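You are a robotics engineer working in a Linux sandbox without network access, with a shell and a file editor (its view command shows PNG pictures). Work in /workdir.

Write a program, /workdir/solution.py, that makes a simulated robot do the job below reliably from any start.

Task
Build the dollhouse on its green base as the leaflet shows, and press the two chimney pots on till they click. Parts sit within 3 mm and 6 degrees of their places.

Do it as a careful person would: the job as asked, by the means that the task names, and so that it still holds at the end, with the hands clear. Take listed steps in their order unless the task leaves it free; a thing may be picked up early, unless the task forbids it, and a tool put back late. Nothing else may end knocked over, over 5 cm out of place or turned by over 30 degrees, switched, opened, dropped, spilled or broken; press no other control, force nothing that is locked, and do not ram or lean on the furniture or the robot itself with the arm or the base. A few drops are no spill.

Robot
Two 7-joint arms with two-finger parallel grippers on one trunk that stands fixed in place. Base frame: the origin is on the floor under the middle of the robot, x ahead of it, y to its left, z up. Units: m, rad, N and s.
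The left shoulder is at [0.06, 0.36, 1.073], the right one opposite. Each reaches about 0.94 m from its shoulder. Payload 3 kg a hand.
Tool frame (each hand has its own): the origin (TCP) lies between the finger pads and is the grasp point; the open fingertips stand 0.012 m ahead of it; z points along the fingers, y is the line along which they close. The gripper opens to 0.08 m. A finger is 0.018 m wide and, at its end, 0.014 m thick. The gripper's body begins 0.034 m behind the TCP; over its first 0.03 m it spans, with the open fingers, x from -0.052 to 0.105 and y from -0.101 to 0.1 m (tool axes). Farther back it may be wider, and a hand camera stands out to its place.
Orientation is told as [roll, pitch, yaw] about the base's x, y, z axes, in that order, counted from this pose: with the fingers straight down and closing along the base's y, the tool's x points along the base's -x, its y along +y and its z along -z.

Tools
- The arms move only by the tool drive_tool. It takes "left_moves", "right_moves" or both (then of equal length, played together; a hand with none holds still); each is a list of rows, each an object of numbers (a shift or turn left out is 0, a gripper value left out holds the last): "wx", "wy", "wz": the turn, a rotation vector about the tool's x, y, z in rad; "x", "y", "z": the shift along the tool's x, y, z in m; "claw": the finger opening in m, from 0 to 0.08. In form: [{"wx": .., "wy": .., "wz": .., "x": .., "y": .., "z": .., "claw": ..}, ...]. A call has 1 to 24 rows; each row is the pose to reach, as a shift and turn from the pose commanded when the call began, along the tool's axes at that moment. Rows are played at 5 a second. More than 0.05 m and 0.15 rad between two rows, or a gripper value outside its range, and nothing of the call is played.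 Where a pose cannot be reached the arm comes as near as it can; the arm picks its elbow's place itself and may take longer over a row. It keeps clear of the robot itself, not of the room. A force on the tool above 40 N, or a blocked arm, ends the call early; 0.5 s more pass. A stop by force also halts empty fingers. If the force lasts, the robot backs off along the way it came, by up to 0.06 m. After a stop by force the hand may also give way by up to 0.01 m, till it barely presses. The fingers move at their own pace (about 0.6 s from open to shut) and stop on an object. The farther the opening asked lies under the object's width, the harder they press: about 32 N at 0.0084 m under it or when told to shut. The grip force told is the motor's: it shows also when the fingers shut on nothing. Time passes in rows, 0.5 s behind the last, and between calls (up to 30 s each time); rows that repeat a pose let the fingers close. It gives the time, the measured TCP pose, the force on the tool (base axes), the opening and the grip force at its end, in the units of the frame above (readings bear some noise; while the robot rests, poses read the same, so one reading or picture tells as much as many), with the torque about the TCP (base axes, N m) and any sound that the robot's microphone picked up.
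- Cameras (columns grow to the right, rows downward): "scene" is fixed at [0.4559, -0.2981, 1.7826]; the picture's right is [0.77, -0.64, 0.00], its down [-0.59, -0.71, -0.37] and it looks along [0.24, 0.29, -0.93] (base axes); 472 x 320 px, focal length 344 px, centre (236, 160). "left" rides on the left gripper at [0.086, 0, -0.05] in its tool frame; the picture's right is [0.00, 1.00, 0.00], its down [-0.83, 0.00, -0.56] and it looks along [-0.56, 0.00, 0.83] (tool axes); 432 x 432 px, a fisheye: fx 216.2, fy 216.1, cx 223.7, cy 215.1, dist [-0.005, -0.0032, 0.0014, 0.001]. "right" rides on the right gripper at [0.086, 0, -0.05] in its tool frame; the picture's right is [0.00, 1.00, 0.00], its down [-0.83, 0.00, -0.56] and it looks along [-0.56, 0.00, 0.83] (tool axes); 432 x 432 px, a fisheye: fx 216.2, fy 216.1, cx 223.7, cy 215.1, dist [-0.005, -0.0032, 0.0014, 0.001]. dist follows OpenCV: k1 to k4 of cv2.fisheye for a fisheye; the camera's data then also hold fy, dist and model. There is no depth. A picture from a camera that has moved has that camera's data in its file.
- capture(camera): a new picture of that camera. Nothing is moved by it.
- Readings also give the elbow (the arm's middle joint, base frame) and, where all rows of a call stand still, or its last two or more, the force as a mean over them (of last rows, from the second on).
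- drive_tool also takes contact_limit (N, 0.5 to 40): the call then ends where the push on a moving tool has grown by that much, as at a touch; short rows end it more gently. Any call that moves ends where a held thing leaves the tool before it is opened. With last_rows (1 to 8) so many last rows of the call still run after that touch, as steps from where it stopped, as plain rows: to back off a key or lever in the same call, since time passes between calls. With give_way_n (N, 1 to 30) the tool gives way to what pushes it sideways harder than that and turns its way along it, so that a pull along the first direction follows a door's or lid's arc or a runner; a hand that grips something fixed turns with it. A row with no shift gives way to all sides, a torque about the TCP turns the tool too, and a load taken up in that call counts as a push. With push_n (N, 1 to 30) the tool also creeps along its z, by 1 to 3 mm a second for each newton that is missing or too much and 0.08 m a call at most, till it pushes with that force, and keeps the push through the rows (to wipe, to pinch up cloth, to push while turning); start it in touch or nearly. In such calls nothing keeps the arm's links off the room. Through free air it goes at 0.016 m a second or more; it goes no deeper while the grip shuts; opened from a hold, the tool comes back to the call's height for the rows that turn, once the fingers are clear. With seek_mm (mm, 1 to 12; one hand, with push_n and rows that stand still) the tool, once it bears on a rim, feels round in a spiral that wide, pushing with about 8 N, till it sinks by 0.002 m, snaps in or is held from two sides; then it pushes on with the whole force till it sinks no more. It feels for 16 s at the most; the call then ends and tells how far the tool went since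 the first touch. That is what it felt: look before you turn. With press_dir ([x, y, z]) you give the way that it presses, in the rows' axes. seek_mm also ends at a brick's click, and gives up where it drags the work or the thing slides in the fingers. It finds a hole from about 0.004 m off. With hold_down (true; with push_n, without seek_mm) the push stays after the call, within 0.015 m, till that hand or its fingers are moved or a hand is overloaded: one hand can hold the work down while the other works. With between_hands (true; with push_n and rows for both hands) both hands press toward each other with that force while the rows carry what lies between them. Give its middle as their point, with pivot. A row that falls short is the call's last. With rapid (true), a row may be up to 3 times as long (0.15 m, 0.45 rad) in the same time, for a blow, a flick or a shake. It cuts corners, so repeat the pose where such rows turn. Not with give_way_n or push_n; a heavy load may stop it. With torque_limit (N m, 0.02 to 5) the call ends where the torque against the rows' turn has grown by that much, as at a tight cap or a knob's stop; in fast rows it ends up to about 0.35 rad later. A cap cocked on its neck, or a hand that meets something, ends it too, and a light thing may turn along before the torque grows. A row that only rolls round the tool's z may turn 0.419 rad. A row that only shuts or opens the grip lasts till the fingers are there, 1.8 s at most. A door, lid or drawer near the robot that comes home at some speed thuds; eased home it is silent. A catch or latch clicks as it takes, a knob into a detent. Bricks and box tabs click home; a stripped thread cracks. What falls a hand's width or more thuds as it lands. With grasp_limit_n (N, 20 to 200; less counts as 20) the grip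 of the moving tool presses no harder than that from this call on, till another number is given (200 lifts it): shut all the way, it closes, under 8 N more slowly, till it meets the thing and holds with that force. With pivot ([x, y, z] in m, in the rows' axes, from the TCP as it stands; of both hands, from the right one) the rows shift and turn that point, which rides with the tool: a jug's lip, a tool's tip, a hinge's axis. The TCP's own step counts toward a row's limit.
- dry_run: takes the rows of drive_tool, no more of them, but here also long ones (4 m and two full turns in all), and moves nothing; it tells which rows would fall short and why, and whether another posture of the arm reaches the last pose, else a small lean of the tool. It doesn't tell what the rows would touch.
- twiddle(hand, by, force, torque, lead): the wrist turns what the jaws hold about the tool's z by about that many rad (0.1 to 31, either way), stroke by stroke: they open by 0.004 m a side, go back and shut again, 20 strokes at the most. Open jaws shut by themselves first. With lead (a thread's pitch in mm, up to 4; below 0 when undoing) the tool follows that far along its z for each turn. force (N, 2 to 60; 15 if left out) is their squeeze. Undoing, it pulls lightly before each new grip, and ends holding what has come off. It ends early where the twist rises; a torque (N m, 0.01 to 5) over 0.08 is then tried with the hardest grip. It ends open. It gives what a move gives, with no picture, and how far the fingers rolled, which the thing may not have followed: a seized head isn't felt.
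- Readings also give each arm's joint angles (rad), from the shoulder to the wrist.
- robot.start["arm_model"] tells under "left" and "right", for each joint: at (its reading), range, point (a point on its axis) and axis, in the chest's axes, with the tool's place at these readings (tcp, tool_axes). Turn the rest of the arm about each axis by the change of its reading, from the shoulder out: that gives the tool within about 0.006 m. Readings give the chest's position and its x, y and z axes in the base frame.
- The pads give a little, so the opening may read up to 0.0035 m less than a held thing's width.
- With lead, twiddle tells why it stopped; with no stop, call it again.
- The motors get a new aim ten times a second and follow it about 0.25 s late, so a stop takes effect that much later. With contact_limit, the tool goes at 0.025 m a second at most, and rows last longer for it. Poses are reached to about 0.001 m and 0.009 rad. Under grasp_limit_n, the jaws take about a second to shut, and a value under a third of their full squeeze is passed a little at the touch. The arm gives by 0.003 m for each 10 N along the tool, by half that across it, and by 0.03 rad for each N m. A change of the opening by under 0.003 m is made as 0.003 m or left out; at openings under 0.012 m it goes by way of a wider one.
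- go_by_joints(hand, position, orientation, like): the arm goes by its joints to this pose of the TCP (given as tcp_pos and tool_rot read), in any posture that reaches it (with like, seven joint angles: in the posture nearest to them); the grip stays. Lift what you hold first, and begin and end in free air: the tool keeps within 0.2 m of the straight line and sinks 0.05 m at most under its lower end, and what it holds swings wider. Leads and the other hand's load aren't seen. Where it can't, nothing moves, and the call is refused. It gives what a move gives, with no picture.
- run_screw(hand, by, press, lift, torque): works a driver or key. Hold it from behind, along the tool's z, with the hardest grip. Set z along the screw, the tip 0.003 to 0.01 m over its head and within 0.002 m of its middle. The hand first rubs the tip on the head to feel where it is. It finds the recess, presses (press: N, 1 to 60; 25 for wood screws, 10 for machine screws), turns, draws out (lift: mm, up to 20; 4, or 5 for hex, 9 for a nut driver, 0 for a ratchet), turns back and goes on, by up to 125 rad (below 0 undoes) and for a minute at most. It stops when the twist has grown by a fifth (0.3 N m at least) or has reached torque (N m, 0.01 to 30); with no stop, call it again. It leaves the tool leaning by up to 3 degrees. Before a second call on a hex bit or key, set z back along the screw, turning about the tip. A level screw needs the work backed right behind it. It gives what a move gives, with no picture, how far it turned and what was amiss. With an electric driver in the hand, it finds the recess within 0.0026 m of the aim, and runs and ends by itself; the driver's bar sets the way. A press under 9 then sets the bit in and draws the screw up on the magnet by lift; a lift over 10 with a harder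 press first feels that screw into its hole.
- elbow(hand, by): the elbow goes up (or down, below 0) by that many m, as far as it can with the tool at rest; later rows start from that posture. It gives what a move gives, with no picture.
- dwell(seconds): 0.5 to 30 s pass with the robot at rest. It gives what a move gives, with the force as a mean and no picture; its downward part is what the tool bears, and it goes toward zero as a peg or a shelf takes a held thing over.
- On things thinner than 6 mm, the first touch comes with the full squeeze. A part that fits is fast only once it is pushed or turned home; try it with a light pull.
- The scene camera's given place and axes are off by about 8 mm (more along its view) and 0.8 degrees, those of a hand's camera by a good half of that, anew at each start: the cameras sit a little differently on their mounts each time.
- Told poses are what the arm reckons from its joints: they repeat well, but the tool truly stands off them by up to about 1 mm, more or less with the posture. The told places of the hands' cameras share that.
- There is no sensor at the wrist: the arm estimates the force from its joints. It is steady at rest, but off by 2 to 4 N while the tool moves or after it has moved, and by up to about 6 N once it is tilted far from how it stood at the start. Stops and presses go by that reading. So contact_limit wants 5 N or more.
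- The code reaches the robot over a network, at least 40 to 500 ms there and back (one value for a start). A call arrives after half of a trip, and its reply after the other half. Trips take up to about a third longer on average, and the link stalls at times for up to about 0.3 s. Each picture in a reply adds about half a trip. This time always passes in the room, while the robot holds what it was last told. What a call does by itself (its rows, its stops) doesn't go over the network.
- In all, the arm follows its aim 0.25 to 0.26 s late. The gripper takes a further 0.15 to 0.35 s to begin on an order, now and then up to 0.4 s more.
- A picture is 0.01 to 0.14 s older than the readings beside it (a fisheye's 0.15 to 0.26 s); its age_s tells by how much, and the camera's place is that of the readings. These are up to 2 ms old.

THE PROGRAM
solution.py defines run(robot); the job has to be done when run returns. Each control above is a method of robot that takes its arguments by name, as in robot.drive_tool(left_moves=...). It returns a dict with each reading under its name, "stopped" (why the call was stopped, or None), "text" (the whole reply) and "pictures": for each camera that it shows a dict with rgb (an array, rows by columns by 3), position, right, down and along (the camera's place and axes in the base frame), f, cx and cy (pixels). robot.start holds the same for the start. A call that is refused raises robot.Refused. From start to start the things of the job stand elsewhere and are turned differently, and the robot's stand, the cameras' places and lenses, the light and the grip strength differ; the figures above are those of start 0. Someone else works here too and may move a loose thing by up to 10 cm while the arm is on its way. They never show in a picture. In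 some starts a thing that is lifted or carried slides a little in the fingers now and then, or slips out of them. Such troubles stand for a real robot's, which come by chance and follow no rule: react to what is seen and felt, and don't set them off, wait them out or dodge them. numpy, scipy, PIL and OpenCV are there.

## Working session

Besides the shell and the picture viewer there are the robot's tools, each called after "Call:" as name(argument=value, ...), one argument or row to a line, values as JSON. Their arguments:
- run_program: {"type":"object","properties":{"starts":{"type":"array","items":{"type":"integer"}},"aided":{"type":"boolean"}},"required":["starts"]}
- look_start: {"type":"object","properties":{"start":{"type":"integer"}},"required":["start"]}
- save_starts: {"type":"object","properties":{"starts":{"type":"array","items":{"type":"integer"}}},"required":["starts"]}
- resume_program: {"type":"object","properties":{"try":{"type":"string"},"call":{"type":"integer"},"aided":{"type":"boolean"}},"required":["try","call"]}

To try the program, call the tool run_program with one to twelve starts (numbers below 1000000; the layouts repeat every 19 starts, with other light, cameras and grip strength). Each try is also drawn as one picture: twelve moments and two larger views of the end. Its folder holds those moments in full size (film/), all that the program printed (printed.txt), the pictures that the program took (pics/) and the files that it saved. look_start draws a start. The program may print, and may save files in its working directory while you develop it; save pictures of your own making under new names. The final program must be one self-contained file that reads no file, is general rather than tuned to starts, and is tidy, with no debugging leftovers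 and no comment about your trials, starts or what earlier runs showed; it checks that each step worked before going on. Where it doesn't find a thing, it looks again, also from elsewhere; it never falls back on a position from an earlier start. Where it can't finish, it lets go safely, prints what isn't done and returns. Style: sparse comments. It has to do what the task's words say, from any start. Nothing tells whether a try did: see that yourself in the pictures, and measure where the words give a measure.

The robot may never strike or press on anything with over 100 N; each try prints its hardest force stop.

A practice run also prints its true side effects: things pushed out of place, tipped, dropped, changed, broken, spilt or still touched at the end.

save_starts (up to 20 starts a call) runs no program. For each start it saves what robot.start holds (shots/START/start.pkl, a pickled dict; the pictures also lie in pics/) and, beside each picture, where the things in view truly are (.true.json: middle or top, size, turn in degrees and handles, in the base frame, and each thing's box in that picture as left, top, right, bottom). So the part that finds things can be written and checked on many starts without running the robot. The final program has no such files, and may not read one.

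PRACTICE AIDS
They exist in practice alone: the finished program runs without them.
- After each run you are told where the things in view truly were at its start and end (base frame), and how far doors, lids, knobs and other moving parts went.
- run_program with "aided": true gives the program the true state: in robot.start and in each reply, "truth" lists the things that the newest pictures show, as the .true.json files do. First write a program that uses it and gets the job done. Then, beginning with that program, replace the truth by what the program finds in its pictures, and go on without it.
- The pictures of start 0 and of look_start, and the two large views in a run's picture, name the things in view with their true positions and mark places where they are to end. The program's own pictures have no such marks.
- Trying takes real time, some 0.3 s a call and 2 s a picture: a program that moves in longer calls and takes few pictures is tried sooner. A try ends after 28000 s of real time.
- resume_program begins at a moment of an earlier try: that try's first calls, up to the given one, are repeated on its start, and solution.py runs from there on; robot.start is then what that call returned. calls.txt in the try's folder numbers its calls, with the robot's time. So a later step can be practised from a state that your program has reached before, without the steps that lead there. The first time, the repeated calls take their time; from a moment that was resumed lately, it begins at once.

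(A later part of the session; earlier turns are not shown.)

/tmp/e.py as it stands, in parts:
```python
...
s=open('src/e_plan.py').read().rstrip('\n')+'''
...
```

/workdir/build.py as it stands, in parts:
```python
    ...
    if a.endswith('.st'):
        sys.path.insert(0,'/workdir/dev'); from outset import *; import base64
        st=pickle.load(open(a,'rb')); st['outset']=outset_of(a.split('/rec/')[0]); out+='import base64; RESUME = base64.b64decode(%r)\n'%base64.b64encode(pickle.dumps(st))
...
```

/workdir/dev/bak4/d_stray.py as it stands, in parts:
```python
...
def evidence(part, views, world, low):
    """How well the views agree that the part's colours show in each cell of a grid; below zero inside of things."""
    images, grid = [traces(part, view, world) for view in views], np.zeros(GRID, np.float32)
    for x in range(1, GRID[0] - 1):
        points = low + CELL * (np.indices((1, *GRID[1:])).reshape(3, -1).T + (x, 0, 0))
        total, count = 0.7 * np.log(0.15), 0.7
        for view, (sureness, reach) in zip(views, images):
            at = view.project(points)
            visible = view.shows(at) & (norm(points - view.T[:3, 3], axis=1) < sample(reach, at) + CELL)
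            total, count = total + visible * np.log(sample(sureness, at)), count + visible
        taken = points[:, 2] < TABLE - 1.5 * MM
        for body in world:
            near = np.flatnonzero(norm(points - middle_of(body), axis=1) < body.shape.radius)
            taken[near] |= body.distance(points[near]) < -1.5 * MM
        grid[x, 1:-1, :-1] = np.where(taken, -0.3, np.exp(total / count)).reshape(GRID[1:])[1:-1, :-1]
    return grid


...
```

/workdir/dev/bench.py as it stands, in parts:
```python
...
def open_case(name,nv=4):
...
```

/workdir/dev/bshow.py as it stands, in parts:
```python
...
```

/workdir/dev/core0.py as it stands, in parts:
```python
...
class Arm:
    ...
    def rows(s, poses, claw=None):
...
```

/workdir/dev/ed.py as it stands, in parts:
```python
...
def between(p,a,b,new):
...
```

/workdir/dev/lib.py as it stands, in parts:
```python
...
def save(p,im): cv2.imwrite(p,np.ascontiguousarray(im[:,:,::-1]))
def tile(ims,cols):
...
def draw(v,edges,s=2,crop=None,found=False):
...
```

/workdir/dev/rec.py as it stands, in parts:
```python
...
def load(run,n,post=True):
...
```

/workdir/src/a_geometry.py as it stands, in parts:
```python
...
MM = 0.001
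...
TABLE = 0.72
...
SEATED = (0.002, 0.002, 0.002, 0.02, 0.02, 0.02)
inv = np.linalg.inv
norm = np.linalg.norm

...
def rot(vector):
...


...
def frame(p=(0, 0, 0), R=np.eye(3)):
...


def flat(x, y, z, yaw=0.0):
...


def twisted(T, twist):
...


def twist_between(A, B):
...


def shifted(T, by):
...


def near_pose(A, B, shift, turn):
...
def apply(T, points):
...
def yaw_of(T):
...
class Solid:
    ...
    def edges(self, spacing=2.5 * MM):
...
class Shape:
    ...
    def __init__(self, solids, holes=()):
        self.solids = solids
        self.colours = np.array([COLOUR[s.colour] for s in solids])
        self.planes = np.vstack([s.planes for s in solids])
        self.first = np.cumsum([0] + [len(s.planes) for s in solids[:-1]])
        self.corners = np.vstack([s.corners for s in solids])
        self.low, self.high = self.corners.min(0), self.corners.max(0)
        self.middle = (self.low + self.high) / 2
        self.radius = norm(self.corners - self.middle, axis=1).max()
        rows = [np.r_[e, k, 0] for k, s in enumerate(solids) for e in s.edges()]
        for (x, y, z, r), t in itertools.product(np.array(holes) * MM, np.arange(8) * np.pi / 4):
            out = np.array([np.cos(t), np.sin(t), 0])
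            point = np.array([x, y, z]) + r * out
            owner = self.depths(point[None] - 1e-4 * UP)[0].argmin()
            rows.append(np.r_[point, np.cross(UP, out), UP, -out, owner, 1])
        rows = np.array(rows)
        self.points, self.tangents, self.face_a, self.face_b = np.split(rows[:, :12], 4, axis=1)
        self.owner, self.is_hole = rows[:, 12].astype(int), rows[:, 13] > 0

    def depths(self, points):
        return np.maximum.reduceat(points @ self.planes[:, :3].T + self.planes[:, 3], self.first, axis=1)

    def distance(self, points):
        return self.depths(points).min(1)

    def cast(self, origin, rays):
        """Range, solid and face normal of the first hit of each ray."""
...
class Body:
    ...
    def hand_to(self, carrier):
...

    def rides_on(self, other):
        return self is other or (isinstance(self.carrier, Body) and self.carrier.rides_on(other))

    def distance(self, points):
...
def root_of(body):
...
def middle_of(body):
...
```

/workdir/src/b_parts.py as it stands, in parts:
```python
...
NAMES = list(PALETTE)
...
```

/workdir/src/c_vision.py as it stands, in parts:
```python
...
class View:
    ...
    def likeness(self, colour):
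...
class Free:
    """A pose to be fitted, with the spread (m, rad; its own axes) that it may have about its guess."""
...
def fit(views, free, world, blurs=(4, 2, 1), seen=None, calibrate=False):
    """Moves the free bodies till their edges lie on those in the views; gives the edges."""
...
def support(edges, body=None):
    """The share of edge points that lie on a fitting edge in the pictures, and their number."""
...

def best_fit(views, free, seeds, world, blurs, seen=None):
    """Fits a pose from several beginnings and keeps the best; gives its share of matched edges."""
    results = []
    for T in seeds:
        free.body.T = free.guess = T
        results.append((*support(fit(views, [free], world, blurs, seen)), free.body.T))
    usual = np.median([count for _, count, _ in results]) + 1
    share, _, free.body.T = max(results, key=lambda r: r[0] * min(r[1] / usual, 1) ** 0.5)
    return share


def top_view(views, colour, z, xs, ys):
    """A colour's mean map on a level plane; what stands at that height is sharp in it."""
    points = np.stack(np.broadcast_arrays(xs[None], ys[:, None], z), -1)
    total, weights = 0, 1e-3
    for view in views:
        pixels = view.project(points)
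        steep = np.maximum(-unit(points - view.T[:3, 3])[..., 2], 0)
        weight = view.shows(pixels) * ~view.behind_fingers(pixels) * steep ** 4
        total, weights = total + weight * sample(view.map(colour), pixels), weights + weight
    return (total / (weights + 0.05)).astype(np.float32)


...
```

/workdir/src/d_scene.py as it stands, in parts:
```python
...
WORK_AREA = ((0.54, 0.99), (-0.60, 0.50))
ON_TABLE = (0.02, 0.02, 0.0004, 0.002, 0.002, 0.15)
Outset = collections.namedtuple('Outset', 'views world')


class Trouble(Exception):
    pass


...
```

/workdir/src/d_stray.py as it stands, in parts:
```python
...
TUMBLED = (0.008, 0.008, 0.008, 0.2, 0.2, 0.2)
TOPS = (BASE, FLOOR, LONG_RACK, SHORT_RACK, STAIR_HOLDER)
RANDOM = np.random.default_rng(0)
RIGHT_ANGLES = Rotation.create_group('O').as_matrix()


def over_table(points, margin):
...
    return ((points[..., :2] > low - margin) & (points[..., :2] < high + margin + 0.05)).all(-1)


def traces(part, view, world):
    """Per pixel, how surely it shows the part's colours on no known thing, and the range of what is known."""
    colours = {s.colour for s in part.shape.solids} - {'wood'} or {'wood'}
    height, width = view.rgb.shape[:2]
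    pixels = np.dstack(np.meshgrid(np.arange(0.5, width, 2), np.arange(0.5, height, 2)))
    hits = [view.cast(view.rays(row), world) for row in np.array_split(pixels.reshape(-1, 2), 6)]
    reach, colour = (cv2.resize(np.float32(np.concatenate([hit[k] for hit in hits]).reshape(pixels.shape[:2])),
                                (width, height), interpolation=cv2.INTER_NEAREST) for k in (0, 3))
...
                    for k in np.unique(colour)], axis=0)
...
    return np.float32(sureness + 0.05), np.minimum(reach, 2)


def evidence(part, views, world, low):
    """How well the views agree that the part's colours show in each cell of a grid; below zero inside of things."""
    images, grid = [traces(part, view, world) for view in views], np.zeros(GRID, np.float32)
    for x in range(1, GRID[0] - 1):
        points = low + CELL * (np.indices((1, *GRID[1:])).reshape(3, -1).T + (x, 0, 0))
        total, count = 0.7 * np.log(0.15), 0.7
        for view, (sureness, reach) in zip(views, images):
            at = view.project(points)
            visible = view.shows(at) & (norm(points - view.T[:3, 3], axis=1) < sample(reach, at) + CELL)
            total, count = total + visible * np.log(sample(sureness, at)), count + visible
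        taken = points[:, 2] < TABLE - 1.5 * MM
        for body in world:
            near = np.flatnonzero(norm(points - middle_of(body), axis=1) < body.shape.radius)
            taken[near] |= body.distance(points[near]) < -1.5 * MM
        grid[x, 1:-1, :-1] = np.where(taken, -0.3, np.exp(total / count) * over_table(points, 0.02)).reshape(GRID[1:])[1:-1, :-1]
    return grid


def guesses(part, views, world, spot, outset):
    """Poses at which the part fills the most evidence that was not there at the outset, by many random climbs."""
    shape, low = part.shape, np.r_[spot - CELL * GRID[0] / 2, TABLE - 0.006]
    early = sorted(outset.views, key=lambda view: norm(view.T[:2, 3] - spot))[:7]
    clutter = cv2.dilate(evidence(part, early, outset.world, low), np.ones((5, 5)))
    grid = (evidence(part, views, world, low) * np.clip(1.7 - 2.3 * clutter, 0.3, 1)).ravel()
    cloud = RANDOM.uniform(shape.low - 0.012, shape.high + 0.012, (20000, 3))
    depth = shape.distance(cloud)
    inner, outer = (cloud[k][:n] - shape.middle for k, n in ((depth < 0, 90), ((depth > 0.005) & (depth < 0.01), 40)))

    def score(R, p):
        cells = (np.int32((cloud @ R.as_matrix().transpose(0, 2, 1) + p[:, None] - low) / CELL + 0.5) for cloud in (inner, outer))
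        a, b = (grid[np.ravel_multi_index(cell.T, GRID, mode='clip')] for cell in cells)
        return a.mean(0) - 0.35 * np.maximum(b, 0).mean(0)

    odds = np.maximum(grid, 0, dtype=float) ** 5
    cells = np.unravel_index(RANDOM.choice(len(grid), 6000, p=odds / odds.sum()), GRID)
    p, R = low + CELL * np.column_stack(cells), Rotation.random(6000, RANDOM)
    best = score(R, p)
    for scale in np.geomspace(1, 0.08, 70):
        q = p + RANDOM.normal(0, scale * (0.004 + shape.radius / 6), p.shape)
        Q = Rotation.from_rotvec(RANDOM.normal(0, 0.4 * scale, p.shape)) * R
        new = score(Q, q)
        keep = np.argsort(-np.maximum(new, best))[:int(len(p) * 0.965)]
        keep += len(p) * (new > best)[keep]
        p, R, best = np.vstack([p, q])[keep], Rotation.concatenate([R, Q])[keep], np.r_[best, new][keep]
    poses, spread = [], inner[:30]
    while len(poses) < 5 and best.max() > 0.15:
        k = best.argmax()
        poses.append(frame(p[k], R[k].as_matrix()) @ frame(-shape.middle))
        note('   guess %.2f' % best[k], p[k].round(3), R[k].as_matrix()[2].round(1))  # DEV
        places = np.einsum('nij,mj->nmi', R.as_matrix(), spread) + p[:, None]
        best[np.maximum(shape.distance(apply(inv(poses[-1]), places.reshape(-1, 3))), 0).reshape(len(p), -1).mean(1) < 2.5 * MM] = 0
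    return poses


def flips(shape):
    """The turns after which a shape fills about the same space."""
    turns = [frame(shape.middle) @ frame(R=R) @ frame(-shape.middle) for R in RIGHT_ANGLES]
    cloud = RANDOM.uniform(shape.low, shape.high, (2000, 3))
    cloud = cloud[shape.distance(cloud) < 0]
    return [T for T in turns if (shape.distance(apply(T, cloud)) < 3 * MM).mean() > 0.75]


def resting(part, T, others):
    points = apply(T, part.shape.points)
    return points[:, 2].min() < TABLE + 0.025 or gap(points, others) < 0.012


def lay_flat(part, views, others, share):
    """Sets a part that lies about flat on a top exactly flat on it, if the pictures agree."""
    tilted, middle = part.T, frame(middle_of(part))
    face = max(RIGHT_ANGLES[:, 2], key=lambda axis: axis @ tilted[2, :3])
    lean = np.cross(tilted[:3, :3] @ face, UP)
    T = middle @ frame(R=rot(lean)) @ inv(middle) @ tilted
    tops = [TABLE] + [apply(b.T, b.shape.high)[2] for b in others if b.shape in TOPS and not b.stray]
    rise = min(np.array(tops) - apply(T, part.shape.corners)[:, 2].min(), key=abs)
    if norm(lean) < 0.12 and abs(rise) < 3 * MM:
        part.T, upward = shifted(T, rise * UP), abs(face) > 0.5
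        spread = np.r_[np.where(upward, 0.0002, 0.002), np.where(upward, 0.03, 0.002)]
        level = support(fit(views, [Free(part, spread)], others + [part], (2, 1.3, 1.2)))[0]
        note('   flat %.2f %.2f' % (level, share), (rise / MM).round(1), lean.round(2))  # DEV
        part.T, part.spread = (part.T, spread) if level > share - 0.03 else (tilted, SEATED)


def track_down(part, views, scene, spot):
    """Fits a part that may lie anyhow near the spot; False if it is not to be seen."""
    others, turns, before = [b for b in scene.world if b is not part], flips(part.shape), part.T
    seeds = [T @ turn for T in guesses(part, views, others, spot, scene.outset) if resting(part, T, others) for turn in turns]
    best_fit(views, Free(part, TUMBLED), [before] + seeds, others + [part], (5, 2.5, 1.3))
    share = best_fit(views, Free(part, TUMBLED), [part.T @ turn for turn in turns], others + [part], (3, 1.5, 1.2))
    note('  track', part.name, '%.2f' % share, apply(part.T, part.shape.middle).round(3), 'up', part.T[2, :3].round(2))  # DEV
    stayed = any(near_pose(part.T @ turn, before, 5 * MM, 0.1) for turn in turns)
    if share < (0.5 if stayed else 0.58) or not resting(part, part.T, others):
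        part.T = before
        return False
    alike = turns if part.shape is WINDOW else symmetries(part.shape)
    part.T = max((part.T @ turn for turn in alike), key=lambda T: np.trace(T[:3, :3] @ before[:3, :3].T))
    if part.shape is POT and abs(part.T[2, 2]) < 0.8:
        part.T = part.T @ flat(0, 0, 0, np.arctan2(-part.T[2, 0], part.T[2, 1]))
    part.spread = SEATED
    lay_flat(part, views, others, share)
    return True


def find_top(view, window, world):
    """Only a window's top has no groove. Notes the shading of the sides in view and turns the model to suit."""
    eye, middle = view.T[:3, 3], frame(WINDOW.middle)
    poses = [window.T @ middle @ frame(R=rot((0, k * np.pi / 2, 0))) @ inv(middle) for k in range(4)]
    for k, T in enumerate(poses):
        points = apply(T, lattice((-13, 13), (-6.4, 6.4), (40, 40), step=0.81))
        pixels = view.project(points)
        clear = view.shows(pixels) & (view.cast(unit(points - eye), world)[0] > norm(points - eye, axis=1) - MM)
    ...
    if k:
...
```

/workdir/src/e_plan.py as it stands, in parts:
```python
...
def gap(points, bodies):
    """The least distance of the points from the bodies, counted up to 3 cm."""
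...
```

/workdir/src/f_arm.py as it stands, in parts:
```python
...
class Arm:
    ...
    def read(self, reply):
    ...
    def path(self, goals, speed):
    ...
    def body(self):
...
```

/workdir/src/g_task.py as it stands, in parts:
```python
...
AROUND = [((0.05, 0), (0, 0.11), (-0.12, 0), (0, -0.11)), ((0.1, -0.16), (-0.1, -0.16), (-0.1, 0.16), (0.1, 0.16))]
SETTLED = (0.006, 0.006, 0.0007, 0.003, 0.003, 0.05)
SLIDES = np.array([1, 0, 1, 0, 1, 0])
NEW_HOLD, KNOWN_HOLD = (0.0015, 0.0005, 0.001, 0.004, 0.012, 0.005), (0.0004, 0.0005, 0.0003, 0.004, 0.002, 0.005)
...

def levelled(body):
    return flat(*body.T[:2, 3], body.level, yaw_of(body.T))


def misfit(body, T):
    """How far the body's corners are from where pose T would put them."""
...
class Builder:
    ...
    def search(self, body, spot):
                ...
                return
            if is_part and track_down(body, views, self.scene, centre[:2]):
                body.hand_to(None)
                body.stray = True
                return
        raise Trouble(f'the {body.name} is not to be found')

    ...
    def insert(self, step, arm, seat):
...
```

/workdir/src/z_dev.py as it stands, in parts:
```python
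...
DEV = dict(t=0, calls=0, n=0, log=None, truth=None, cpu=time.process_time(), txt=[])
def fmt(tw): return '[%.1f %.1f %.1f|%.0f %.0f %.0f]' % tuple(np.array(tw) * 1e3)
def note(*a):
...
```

View /workdir/v/a.png

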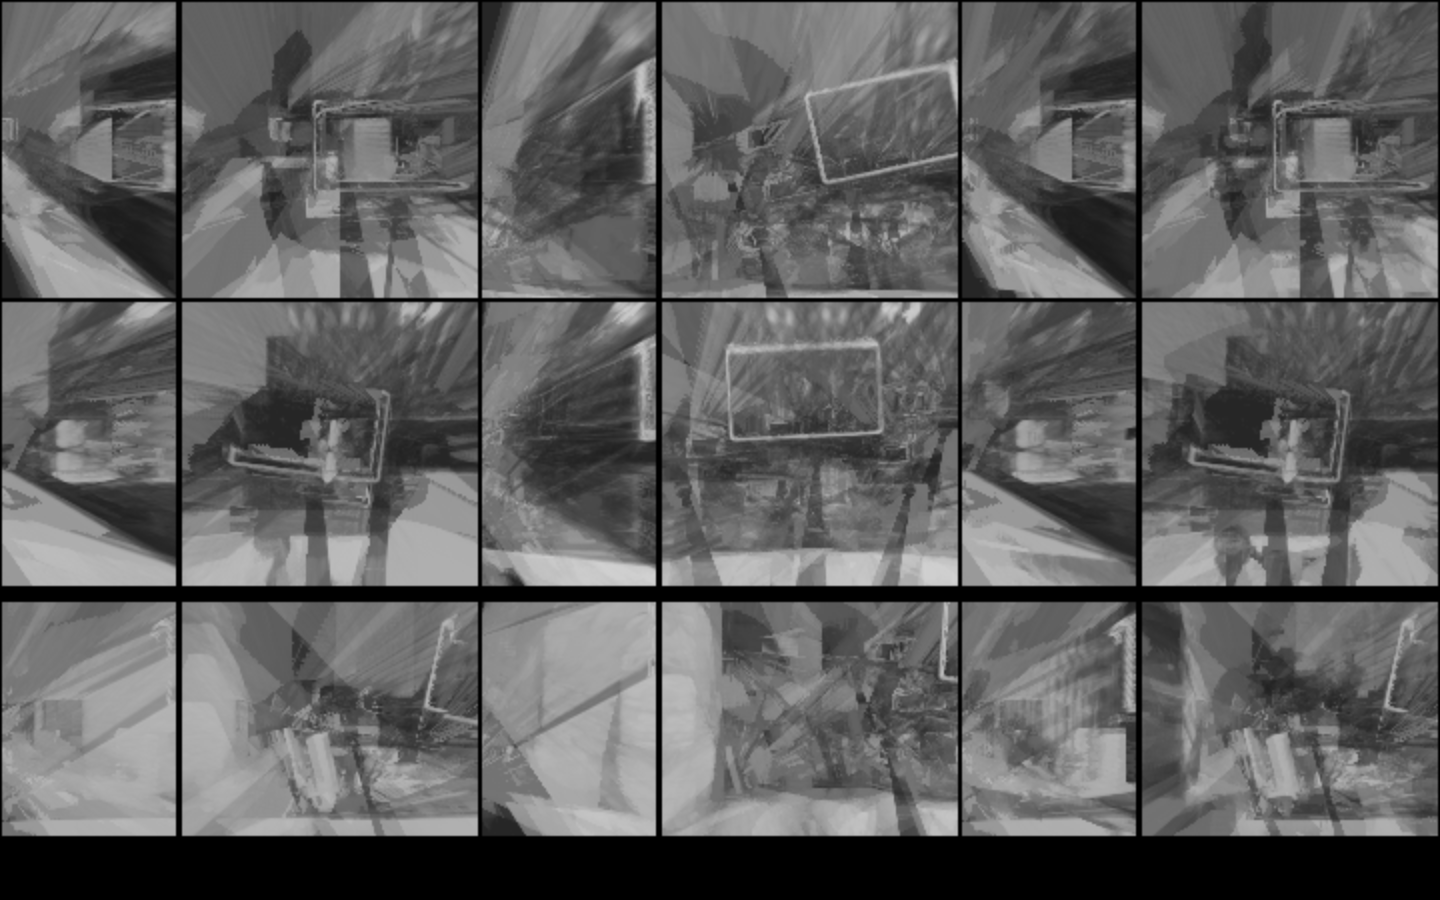

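```bash
cd /workdir/dev; python - <<'E'
import sys; sys.path.insert(0,'/workdir/dev'); from ed import *
between('d_stray.py',"def over_table","def evidence",'''def traces(part, view, world):
    """Per pixel, how surely it shows the part's colours on no known thing, and the range of what is known."""
    colours, eye = {s.colour for s in part.shape.solids} - {'wood'} or {'wood'}, view.T[:3, 3]
    height, width = view.rgb.shape[:2]
    rays = view.rays(np.dstack(np.meshgrid(np.arange(0.5, width, 2), np.arange(0.5, height, 2))))
    hits = [view.cast(some, world) for some in np.array_split(rays.reshape(-1, 3), 6)]
    reach, colour = (np.concatenate([hit[k] for hit in hits]).reshape(rays.shape[:2]) for k in (0, 3))
    trusted = np.isfinite(reach) | over_table(eye + rays * (eye[2] - TABLE) / np.maximum(-rays[..., 2:], 0.01))
    reach, colour, trusted = (cv2.resize(np.float32(image), (width, height), interpolation=cv2.INTER_NEAREST)
                              for image in (reach, colour, trusted))
    known = np.max([cv2.dilate(np.float32(colour == k), np.ones((5, 5))) * view.likeness(NAMES[int(k)]) * (k > 1)
                    for k in np.unique(colour)], axis=0)
    own, ground = (np.max([view.likeness(c) for c in names], axis=0) for names in (colours, {'other', 'brown', 'wood'} - colours))
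    sureness = cv2.dilate(own / (own + np.maximum(1.6 * known, ground) + 0.05), np.ones((2, 2)))
    return np.float32(np.minimum(sureness, 0.25 + trusted) + 0.05), np.minimum(reach, 2)


''')
sub('d_stray.py',"def traces(",'''def over_table(points):
    low, high = np.transpose(WORK_AREA)
    return ((points[..., :2] > low + (0.015, -0.05)) & (points[..., :2] < high + (0.08, 0))).all(-1)


def traces(''',"np.exp(total / count) * over_table(points, 0.02))","np.exp(total / count))",
"        keep = np.argsort(-np.maximum(new, best))[:int(len(p) * 0.965)]\n",
"""        _, place, crowd = np.unique(p // 0.04 @ (1, 100, 10000), return_inverse=True, return_counts=True)
        keep = np.argsort(0.03 * np.log(crowd[place]) - np.maximum(new, best))[:int(len(p) * 0.965)]
""")
between('d_stray.py',"    poses, spread = [], inner[:30]","def flips",'''    poses, places = [], np.einsum('nij,mj->nmi', R.as_matrix(), inner[:30]) + p[:, None]
    while len(poses) < 6 and best.max() > 0.15:
        k = best.argmax()
        T = frame(p[k], R[k].as_matrix()) @ frame(-shape.middle)
        poses += [T] * resting(part, T, world, 0.008)
        note('   guess %.2f' % best[k], p[k].round(3), R[k].as_matrix()[2].round(1), resting(part, T, world, 0.008))  # DEV
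        best[np.maximum(shape.distance(apply(inv(T), places.reshape(-1, 3))), 0).reshape(len(p), -1).mean(1) < 2.5 * MM] = 0
    return poses


''')
between('d_stray.py',"def resting(","def lay_flat",'''def resting(part, T, others, slack=0):
    """Whether a part at this pose lies on something and not within it."""
    points = apply(T, part.shape.points)
    room = min(points[:, 2].min() - TABLE, gap(points, others))
    return bool(-0.009 - slack < room < 0.014 + slack and over_table(apply(T, part.shape.middle) + (0.01, 0, 0)))


''')
sub('d_stray.py'," if resting(part, T, others) for turn in turns]"," for turn in turns]")
E
python bench.py a 702:109 704:111 700:116 700:197 708:162 800:0 707:151 700:132 705:132 702:265
```

```text
??? 702:109 True -  track side wall 0.77 [0.78 0.04 0.82] up [ 1. -0.03 -0.01] 25s
??? 704:111 True -  track side wall 0.76 [ 0.72 -0.02 0.85] up [0. 0. 1.] 25s
??? 700:116 True -  track side wall 0.80 [0.61 0.31 0.77] up [-0. -0.15 0.99] 22s
??? 700:197 False -  track roof 0.54 [ 0.66 -0.22 0.77] up [-0.06 -0. 1. ] 18s
??? 708:162 False -  track roof 0.27 [ 0.73 -0.21 0.74] up [-0.04 0.7 -0.71] 20s
??? 800:0 False -  track side wall 0.51 [0.62 0.3 0.78] up [-0.35 -0.93 -0.03] 22s
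??? 707:151 True -  track chimney pot 0.77 [0.777 0.088 0.968] up [-0.04 -0.03 1. ] 34s
??? 700:132 False -  track side wall 0.30 [0.741 0.402 0.783] up [ 0.65 0.7 -0.29] 22s
??? 705:132 False -  track side wall 0.30 [0.883 0.426 0.772] up [ 0.53 0.11 -0.84] 20s
??? 702:265 False -  track roof 0.77 [ 0.644 -0.238 0.771] up [-0. 0.01 1. ] 18s
0 of 10
```

```bash
cd /workdir/dev; python - <<'E'
import pickle
for n in ('700:197','708:162','702:265','800:0'):
    print('\n'.join(pickle.load(open('/tmp/bench/a_%s.pk'%n,'rb'))[3]))
E
python bshow.py a 700:197 708:162 702:265 707:151 800:0 705:132
```

```text
   guess 0.63 [ 0.66 -0.23  0.76] [-0. -0.  1.] True
   guess 0.63 [ 0.65 -0.23  0.75] [ 0.  -0.1  1. ] True
   guess 0.61 [ 0.66 -0.2   0.75] [-0. -0.  1.] True
   guess 0.60 [ 0.64 -0.2   0.76] [ 0. -0.  1.] True
   guess 0.59 [ 0.64 -0.23  0.74] [-0.   0.7 -0.8] True
   guess 0.59 [ 0.65 -0.22  0.74] [ 0.   0.7 -0.7] True
  track roof 0.54 [ 0.66 -0.22  0.77] up [-0.06 -0.    1.  ]
   guess 0.65 [ 0.72 -0.2   0.73] [ 0.   0.6 -0.8] False
   guess 0.64 [ 0.69 -0.21  0.73] [ 0.   0.7 -0.7] True
   guess 0.63 [ 0.73 -0.21  0.73] [ 0.   0.7 -0.7] True
   guess 0.62 [ 0.7  -0.22  0.73] [-0.   0.6 -0.8] True
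   guess 0.62 [ 0.73 -0.2   0.73] [ 0.   0.7 -0.7] True
   guess 0.62 [ 0.71 -0.17  0.73] [-0.   0.7 -0.7] True
   guess 0.62 [ 0.73 -0.22  0.74] [-0.   0.7 -0.7] True
  track roof 0.27 [ 0.73 -0.21  0.74] up [-0.04  0.7  -0.71]
   guess 0.63 [ 0.649 -0.231  0.753] [ 0. -0.  1.] True
   guess 0.62 [ 0.638 -0.253  0.753] [0. 0. 1.] True
   guess 0.62 [ 0.627 -0.218  0.753] [ 0.  -0.1  1. ] True
   guess 0.61 [ 0.644 -0.244  0.756] [0. 0. 1.] True
   guess 0.59 [ 0.625 -0.241  0.735] [-0.  -0.7 -0.7] True
   guess 0.58 [ 0.666 -0.263  0.755] [-0.  0.  1.] True
  track roof 0.77 [ 0.644 -0.238  0.771] up [-0.    0.01  1.  ]
   guess 0.50 [0.62 0.3  0.77] [-0.2  0.1 -1. ] True
   guess 0.48 [0.63 0.3  0.77] [0.2 0.1 1. ] True
   guess 0.47 [0.63 0.3  0.77] [0.2 0.  1. ] True
   guess 0.47 [0.63 0.3  0.78] [-0.2  0.7  0.7] True
   guess 0.45 [0.62 0.3  0.78] [-0.1  1.   0.1] True
   guess 0.45 [0.63 0.3  0.75] [ 0.4 -0.4 -0.8] True
  track side wall 0.51 [0.62 0.3  0.78] up [-0.35 -0.93 -0.03]
```

View /workdir/v/a.png

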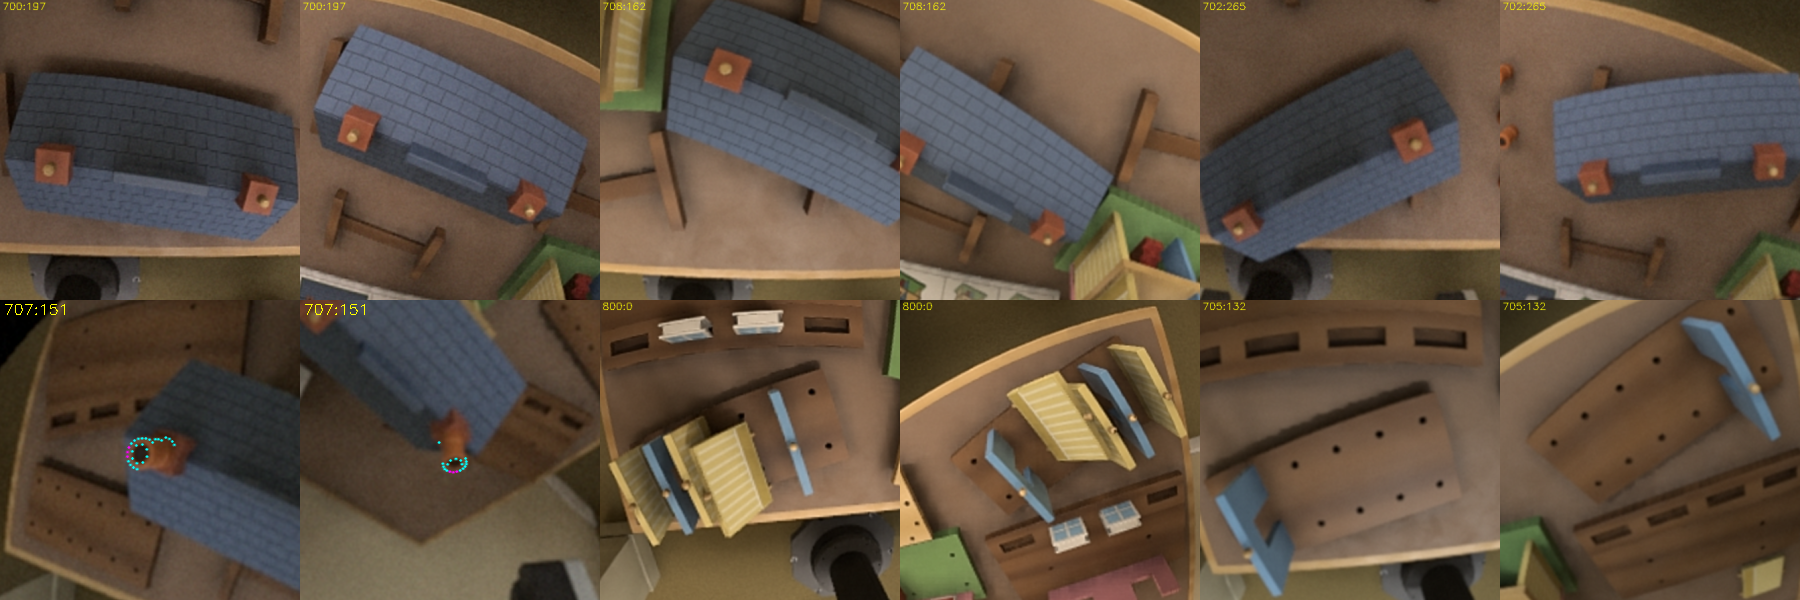

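```bash
cd /workdir/dev; python - <<'E'
import sys; sys.path.insert(0,'/workdir/dev'); from ed import *
sub('a_geometry.py',"        self.owner, self.is_hole = rows[:, 12].astype(int), rows[:, 13] > 0\n","""        self.owner, self.is_hole = rows[:, 12].astype(int), rows[:, 13] > 0

    @functools.cached_property
    def core(self):
        cloud = RANDOM.uniform(self.low, self.high, (2000, 3))
        return cloud[self.distance(cloud) < 0][:200]
""","inv = np.linalg.inv\n","RANDOM = np.random.default_rng(0)\ninv = np.linalg.inv\n")
sub('d_stray.py',"RANDOM = np.random.default_rng(0)\n","")
between('d_stray.py',"    cloud = RANDOM.uniform(shape.low, shape.high, (2000, 3))","def lay_flat",'''    return [T for T in turns if (shape.distance(apply(T, shape.core)) < 3 * MM).mean() > 0.75]


def resting(part, T, others, slack=0):
    """Whether a part at this pose lies on something and not within it."""
    points, core = apply(T, part.shape.points), apply(T, part.shape.core)
    height, within = points[:, 2].min() - TABLE, np.any([b.distance(core) < 0 for b in others], axis=0).mean()
    return bool(over_table(core.mean(0) + (0.01, 0, 0)) and height > -0.009 - slack and within < 0.25 + 30 * slack
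                and min(height - 0.012, gap(points, others)) < 0.013 + slack)


''')
between('d_stray.py',"    others, turns, before = [b for b in scene.world if b is not part]","    note('  track'",'''    others, turns, before = [b for b in scene.world if b is not part], flips(part.shape), part.T
    middle, coarse = frame(part.shape.middle), [10] * bool(part.shape.radius > 0.08)

    def refit(seeds, blurs):
        return best_fit(views, Free(part, TUMBLED), seeds, others + [part], blurs, check=lambda: resting(part, part.T, others))

    share = refit([before] + [T @ turn for T in guesses(part, views, others, spot, scene.outset) for turn in turns[:4]],
                  (*coarse, 5, 2.5, 1.3))
    for _ in range(3):
        shaken = [twisted(part.T @ middle, RANDOM.normal(0, 0.7, 6) * TUMBLED) @ inv(middle) for _ in range(8 * (0.3 < share < 0.7))]
        share = refit([part.T] + shaken, (*coarse, 5, 2.5, 1.3)) if shaken else share
        share = refit([part.T @ turn for turn in turns], (3, 1.5, 1.2))
        if not 0.3 < share < 0.7:
            break
''')
sub('d_stray.py',"    if share < (0.5 if stayed else 0.58) or not resting(part, part.T, others):","    if share < (0.5 if stayed else 0.58):")
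between('c_vision.py',"def best_fit(","def top_view",'''def best_fit(views, free, seeds, world, blurs, seen=None, check=lambda: True):
    """Fits a pose from several beginnings and keeps the best; gives its share of matched edges."""
    results, errors = [], [v.error for v in views]
    for T in seeds:
        free.body.T = free.guess = T
        share, count = support(fit(views, [free], world, blurs, seen))
        results.append((share * check(), count, free.body.T))
        for v, error in zip(views, errors):
            v.error = error
    usual = np.median([count for _, count, _ in results]) + 1
    share, _, free.body.T = max(results, key=lambda r: r[0] * min(r[1] / usual, 1) ** 0.5)
    return share


''')
E
python bench.py a 700:197 708:162 800:0 707:151 702:265 701:155
```

```text
??? 700:197 False -  track roof 0.39 [ 0.64 -0.28 0.77] up [-0. -0.01 1. ] 36s
??? 708:162 True -  track roof 0.80 [ 0.72 -0.2 0.77] up [0.09 0.01 1. ] 21s
??? 800:0 True -  track side wall 0.83 [0.64 0.34 0.77] up [ 0.2 -0. 0.98] 16s
??? 707:151 False -  track chimney pot 0.38 [ 0.83 -0.2 0.73] up [-0.16 -0.99 -0. ] 23s
??? 702:265 True -  track roof 0.77 [ 0.64 -0.24 0.77] up [-0. 0.01 1. ] 21s
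??? 701:155 True -  track roof 0.63 [0.668 0.05 0.748] up [ 0. -0.58 -0.82] 37s
0 of 6
```

```bash
cd /workdir/dev; cat > t3.py <<'E'
from bench import *
b,part,views,spot=open_case('700:197'); others=[x for x in b.scene.world if x is not part]
G=guesses(part,views,others,spot[:2],b.scene.outset); res=[]
for T in G:
  for bl in ((10,5,2.5,1.3),(16,8,4,2,1.3),(10,10,5,5,2.5,1.3)):
    part.T=T
    for v in views: v.error=np.zeros(6)
    E=fit(views,[Free(part,TUMBLED)],others+[part],bl); s,n=support(E); print('%.2f %d'%(s,n),(middle_of(part)*1e3).round(),part.T[2,:3].round(2),'%.2f'%yaw_of(part.T),resting(part,part.T,others)); res.append((s,part.T))
part.T=max(res,key=lambda r:r[0])[1]; E=fit(views,[Free(part,TUMBLED)],others+[part],(1.3,))
save('/workdir/v/a.png',tile([draw(v,E,2,(60,20,400,300)) for v in views],2))
E
python t3.py
```

```text
0.41 954 [ 650. -224.  723.] [-0.   -0.66 -0.75] 1.43 False
0.35 969 [ 652. -224.  722.] [-0.06 -0.7  -0.72] 1.46 False
0.39 939 [ 650. -224.  718.] [-0.01 -0.67 -0.75] 1.43 False
0.28 965 [ 645. -218.  715.] [ 0.05 -0.66 -0.75] 1.19 False
0.29 850 [ 656. -227.  698.] [-0.19 -0.69 -0.7 ] 1.20 False
0.31 961 [ 648. -220.  716.] [ 0.12 -0.65 -0.75] 1.29 False
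0.29 932 [ 636. -228.  716.] [-0.02 -0.7  -0.71] 1.62 False
0.33 926 [ 639. -225.  715.] [-0.11 -0.72 -0.69] 1.58 False
0.33 919 [ 637. -225.  714.] [-0.11 -0.73 -0.68] 1.58 False
0.31 937 [ 652. -228.  716.] [ 0.08 -0.59 -0.8 ] -1.88 False
0.31 895 [ 651. -226.  701.] [-0.08 -0.65 -0.76] -1.88 False
0.30 889 [ 647. -228.  707.] [ 0.04 -0.54 -0.84] -1.88 False
0.44 950 [ 661. -221.  755.] [-0.15 -0.01  0.99] -1.60 False
0.81 1044 [ 652. -223.  772.] [0.   0.01 1.  ] -1.71 True
0.81 1043 [ 652. -223.  772.] [0.   0.01 1.  ] -1.71 True
0.32 998 [ 658. -225.  723.] [ 0.05 -0.73 -0.68] -1.71 False
0.33 920 [ 647. -224.  716.] [ 0.03 -0.58 -0.82] -1.75 False
0.37 1013 [ 664. -226.  721.] [ 0.02 -0.8  -0.61] -1.71 False
```

View /workdir/v/a.png

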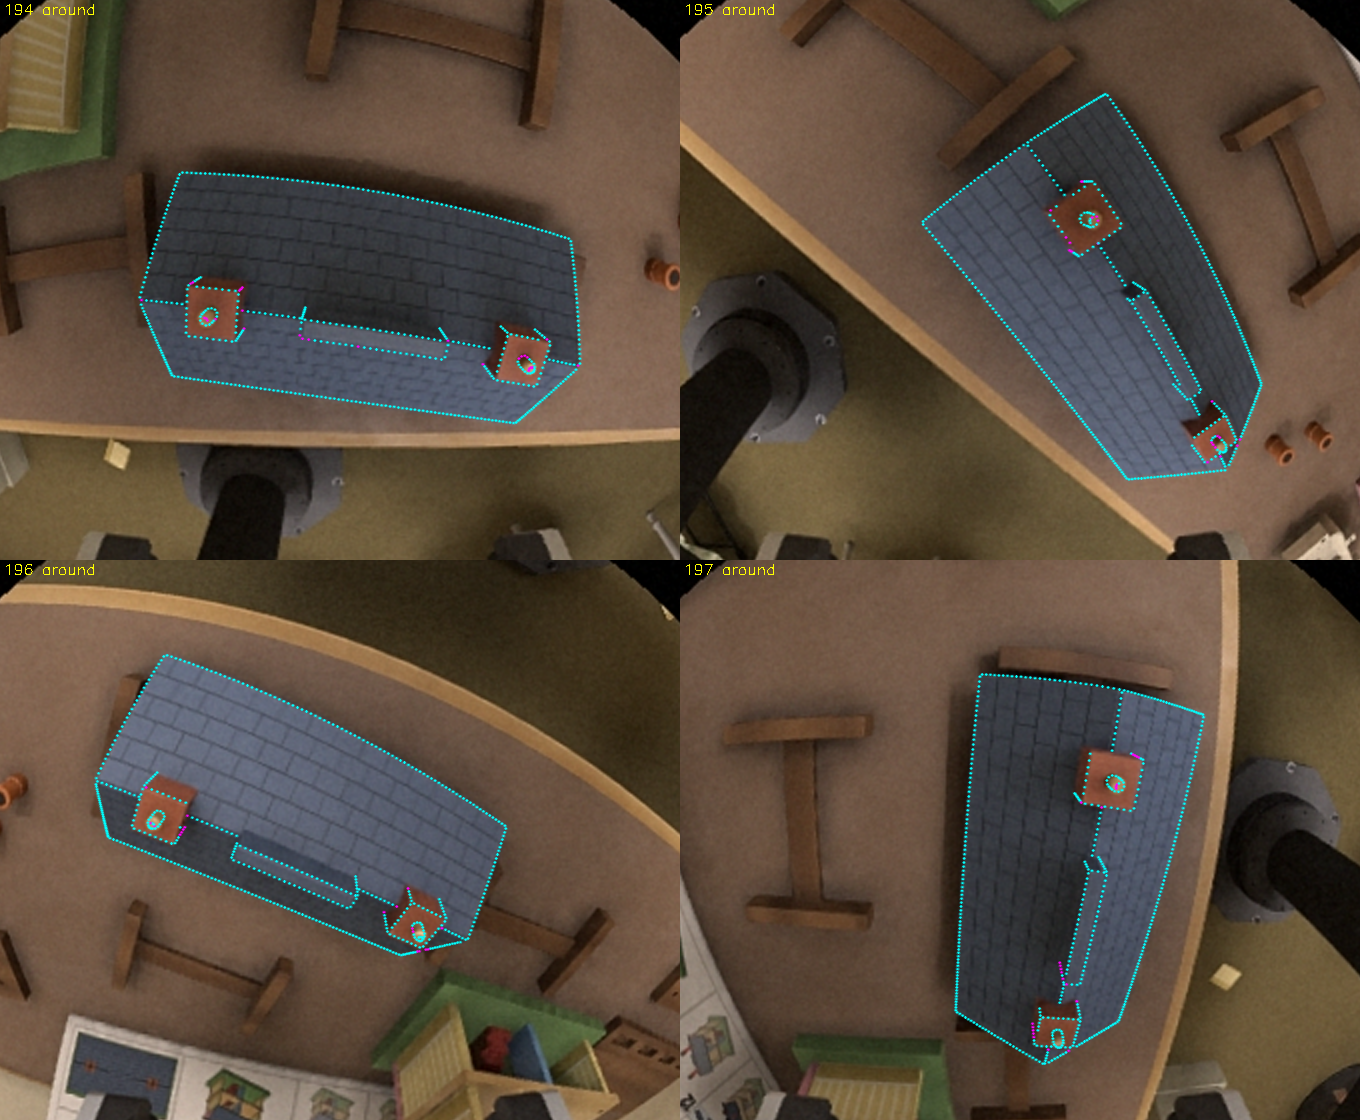

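```bash
cd /workdir/dev; python - <<'E'
import sys; sys.path.insert(0,'/workdir/dev'); from ed import *
sub('d_stray.py',"""    inner, outer = (cloud[k][:n] - shape.middle for k, n in ((depth < 0, 90), ((depth > 0.005) & (depth < 0.01), 40)))
""","""    inner, outer = cloud[depth < 0] - shape.middle, cloud[(depth > 0.005) & (depth < 0.01)][:40] - shape.middle
    inner = np.vstack([inner[:55], inner[cKDTree(inner).query(RANDOM.permutation(shape.points)[:40] - shape.middle)[1]]])
""","np.where(taken, -0.3,","np.where(taken, -0.5,")
between('d_stray.py',"    middle, coarse = frame(part.shape.middle)","    note('  track'",'''    middle, blurs = frame(part.shape.middle), (16, 8, 4, 2, 1.3) if part.shape.radius > 0.08 else (5, 2.5, 1.3)

    def refit(seeds, blurs):
        return best_fit(views, Free(part, TUMBLED), seeds, others + [part], blurs, check=lambda: resting(part, part.T, others))

    poses = guesses(part, views, others, spot, scene.outset)
    unturned = [shifted(before, ((T - before) @ middle)[:3, 3] * (1, 1, 0)) for T in poses[:3]]
    share = refit([before] + unturned + [T @ turn for T in poses for turn in turns[:4]], blurs)
    for _ in range(3):
        if 0.3 < share < 0.7:
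            refit([twisted(part.T @ middle, RANDOM.normal(0, 0.7 * bool(k), 6) * TUMBLED) @ inv(middle) for k in range(9)], blurs)
        share = refit([part.T @ turn for turn in turns], (3, 1.5, 1.2))
        if not 0.3 < share < 0.7:
            break
''')
sub('d_stray.py',"def find_top(",'''def review(views, scene, spots, unknown=None):
    """Refits what stands near the spots, where something has fallen; a part that was knocked askew becomes a stray."""
    world = [b for b in scene.world if b is not unknown]
    for body in sorted(world, key=lambda b: bool(b.carrier)):
        before, marks = body.T, [b for b in scene.marks(body) if b in world] if body in scene.loose else [body]
        if not marks or body.distance(np.array(spots)).min() > 0.1 or not isinstance(root_of(body), Body):
            continue
        if not (body.carrier or body.stray):
            share, count = support(fit(views, [Free(body, SETTLED, levelled(body))], world, (8, 4, 2, 1.3), marks))
            note('  root', body.name, '%.2f/%d' % (share, count), fmt(twist_between(before, body.T)))  # DEV
            body.T = body.T if share > 0.55 and count > 60 else before
            continue
        share, count = support(fit(views, [Free(body, SEATED)], world, (2, 1.3), [body]))
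        if share < 0.68 and count > 60:
            axis = np.eye(3)[np.argmax((body.shape.high - body.shape.low)[:2])]
            seeds = [before @ frame(R=rot(tilt * axis)) for tilt in (0, -0.12, 0.12, -0.25, 0.25)]
            askew = best_fit(views, Free(body, TUMBLED), seeds, world, (5, 2.5, 1.3), [body])
            note('  near', body.name, '%.2f/%d %.2f' % (share, count, askew), fmt(twist_between(before, body.T)))  # DEV
            if askew > max(share + 0.1, 0.55) and not near_pose(before, body.T, 4 * MM, 0.05):
                note('  KNOCKED', body.name)  # DEV
                body.set_loose()
                continue
        body.T = before


def find_top(''')
sub('a_geometry.py',"    def rides_on(self, other):","""    def set_loose(self):
        self.hand_to(None)
        self.stray, self.seated = True, False

    def rides_on(self, other):""")
s=open('/workdir/src/g_task.py').read()
import re
a="SETTLED = (0.006, 0.006, 0.0007, 0.003, 0.003, 0.05)\n"; s=s.replace(a,'')
b='''def levelled(body):
    return flat(*body.T[:2, 3], body.level, yaw_of(body.T))


'''; s=s.replace(b,'')
s,n=re.subn(r"( +)(part|body)\.hand_to\(None\)\n +(part|body)\.stray = True\n",r"\1\2.set_loose()\n",s); print(n)
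open('/workdir/src/g_task.py','w').write(s)
sub('d_scene.py',"Outset = ",a+"Outset = ","class Trouble(",b+"class Trouble(")
sub('g_task.py',"""            if is_part and track_down(body, views, self.scene, centre[:2]):
                body.set_loose()
                return
        raise Trouble(f'the {body.name} is not to be found')
""","""            if is_part and self.locate(body, views, centre):
                return
        raise Trouble(f'the {body.name} is not to be found')

    def locate(self, part, views, spot):
        review(views, self.scene, [spot, middle_of(part)], unknown=part)
        found = track_down(part, views, self.scene, spot[:2])
        if found:
            part.set_loose()
        return found
""")
E
python bench.py a 2>&1 | cut -c1-230 > o1.txt; tail -1 o1.txt
```

```text
4
Still running in the background as job /tmp/bash_jobs.1000/cf492f5413d4 (pid 29104).
```

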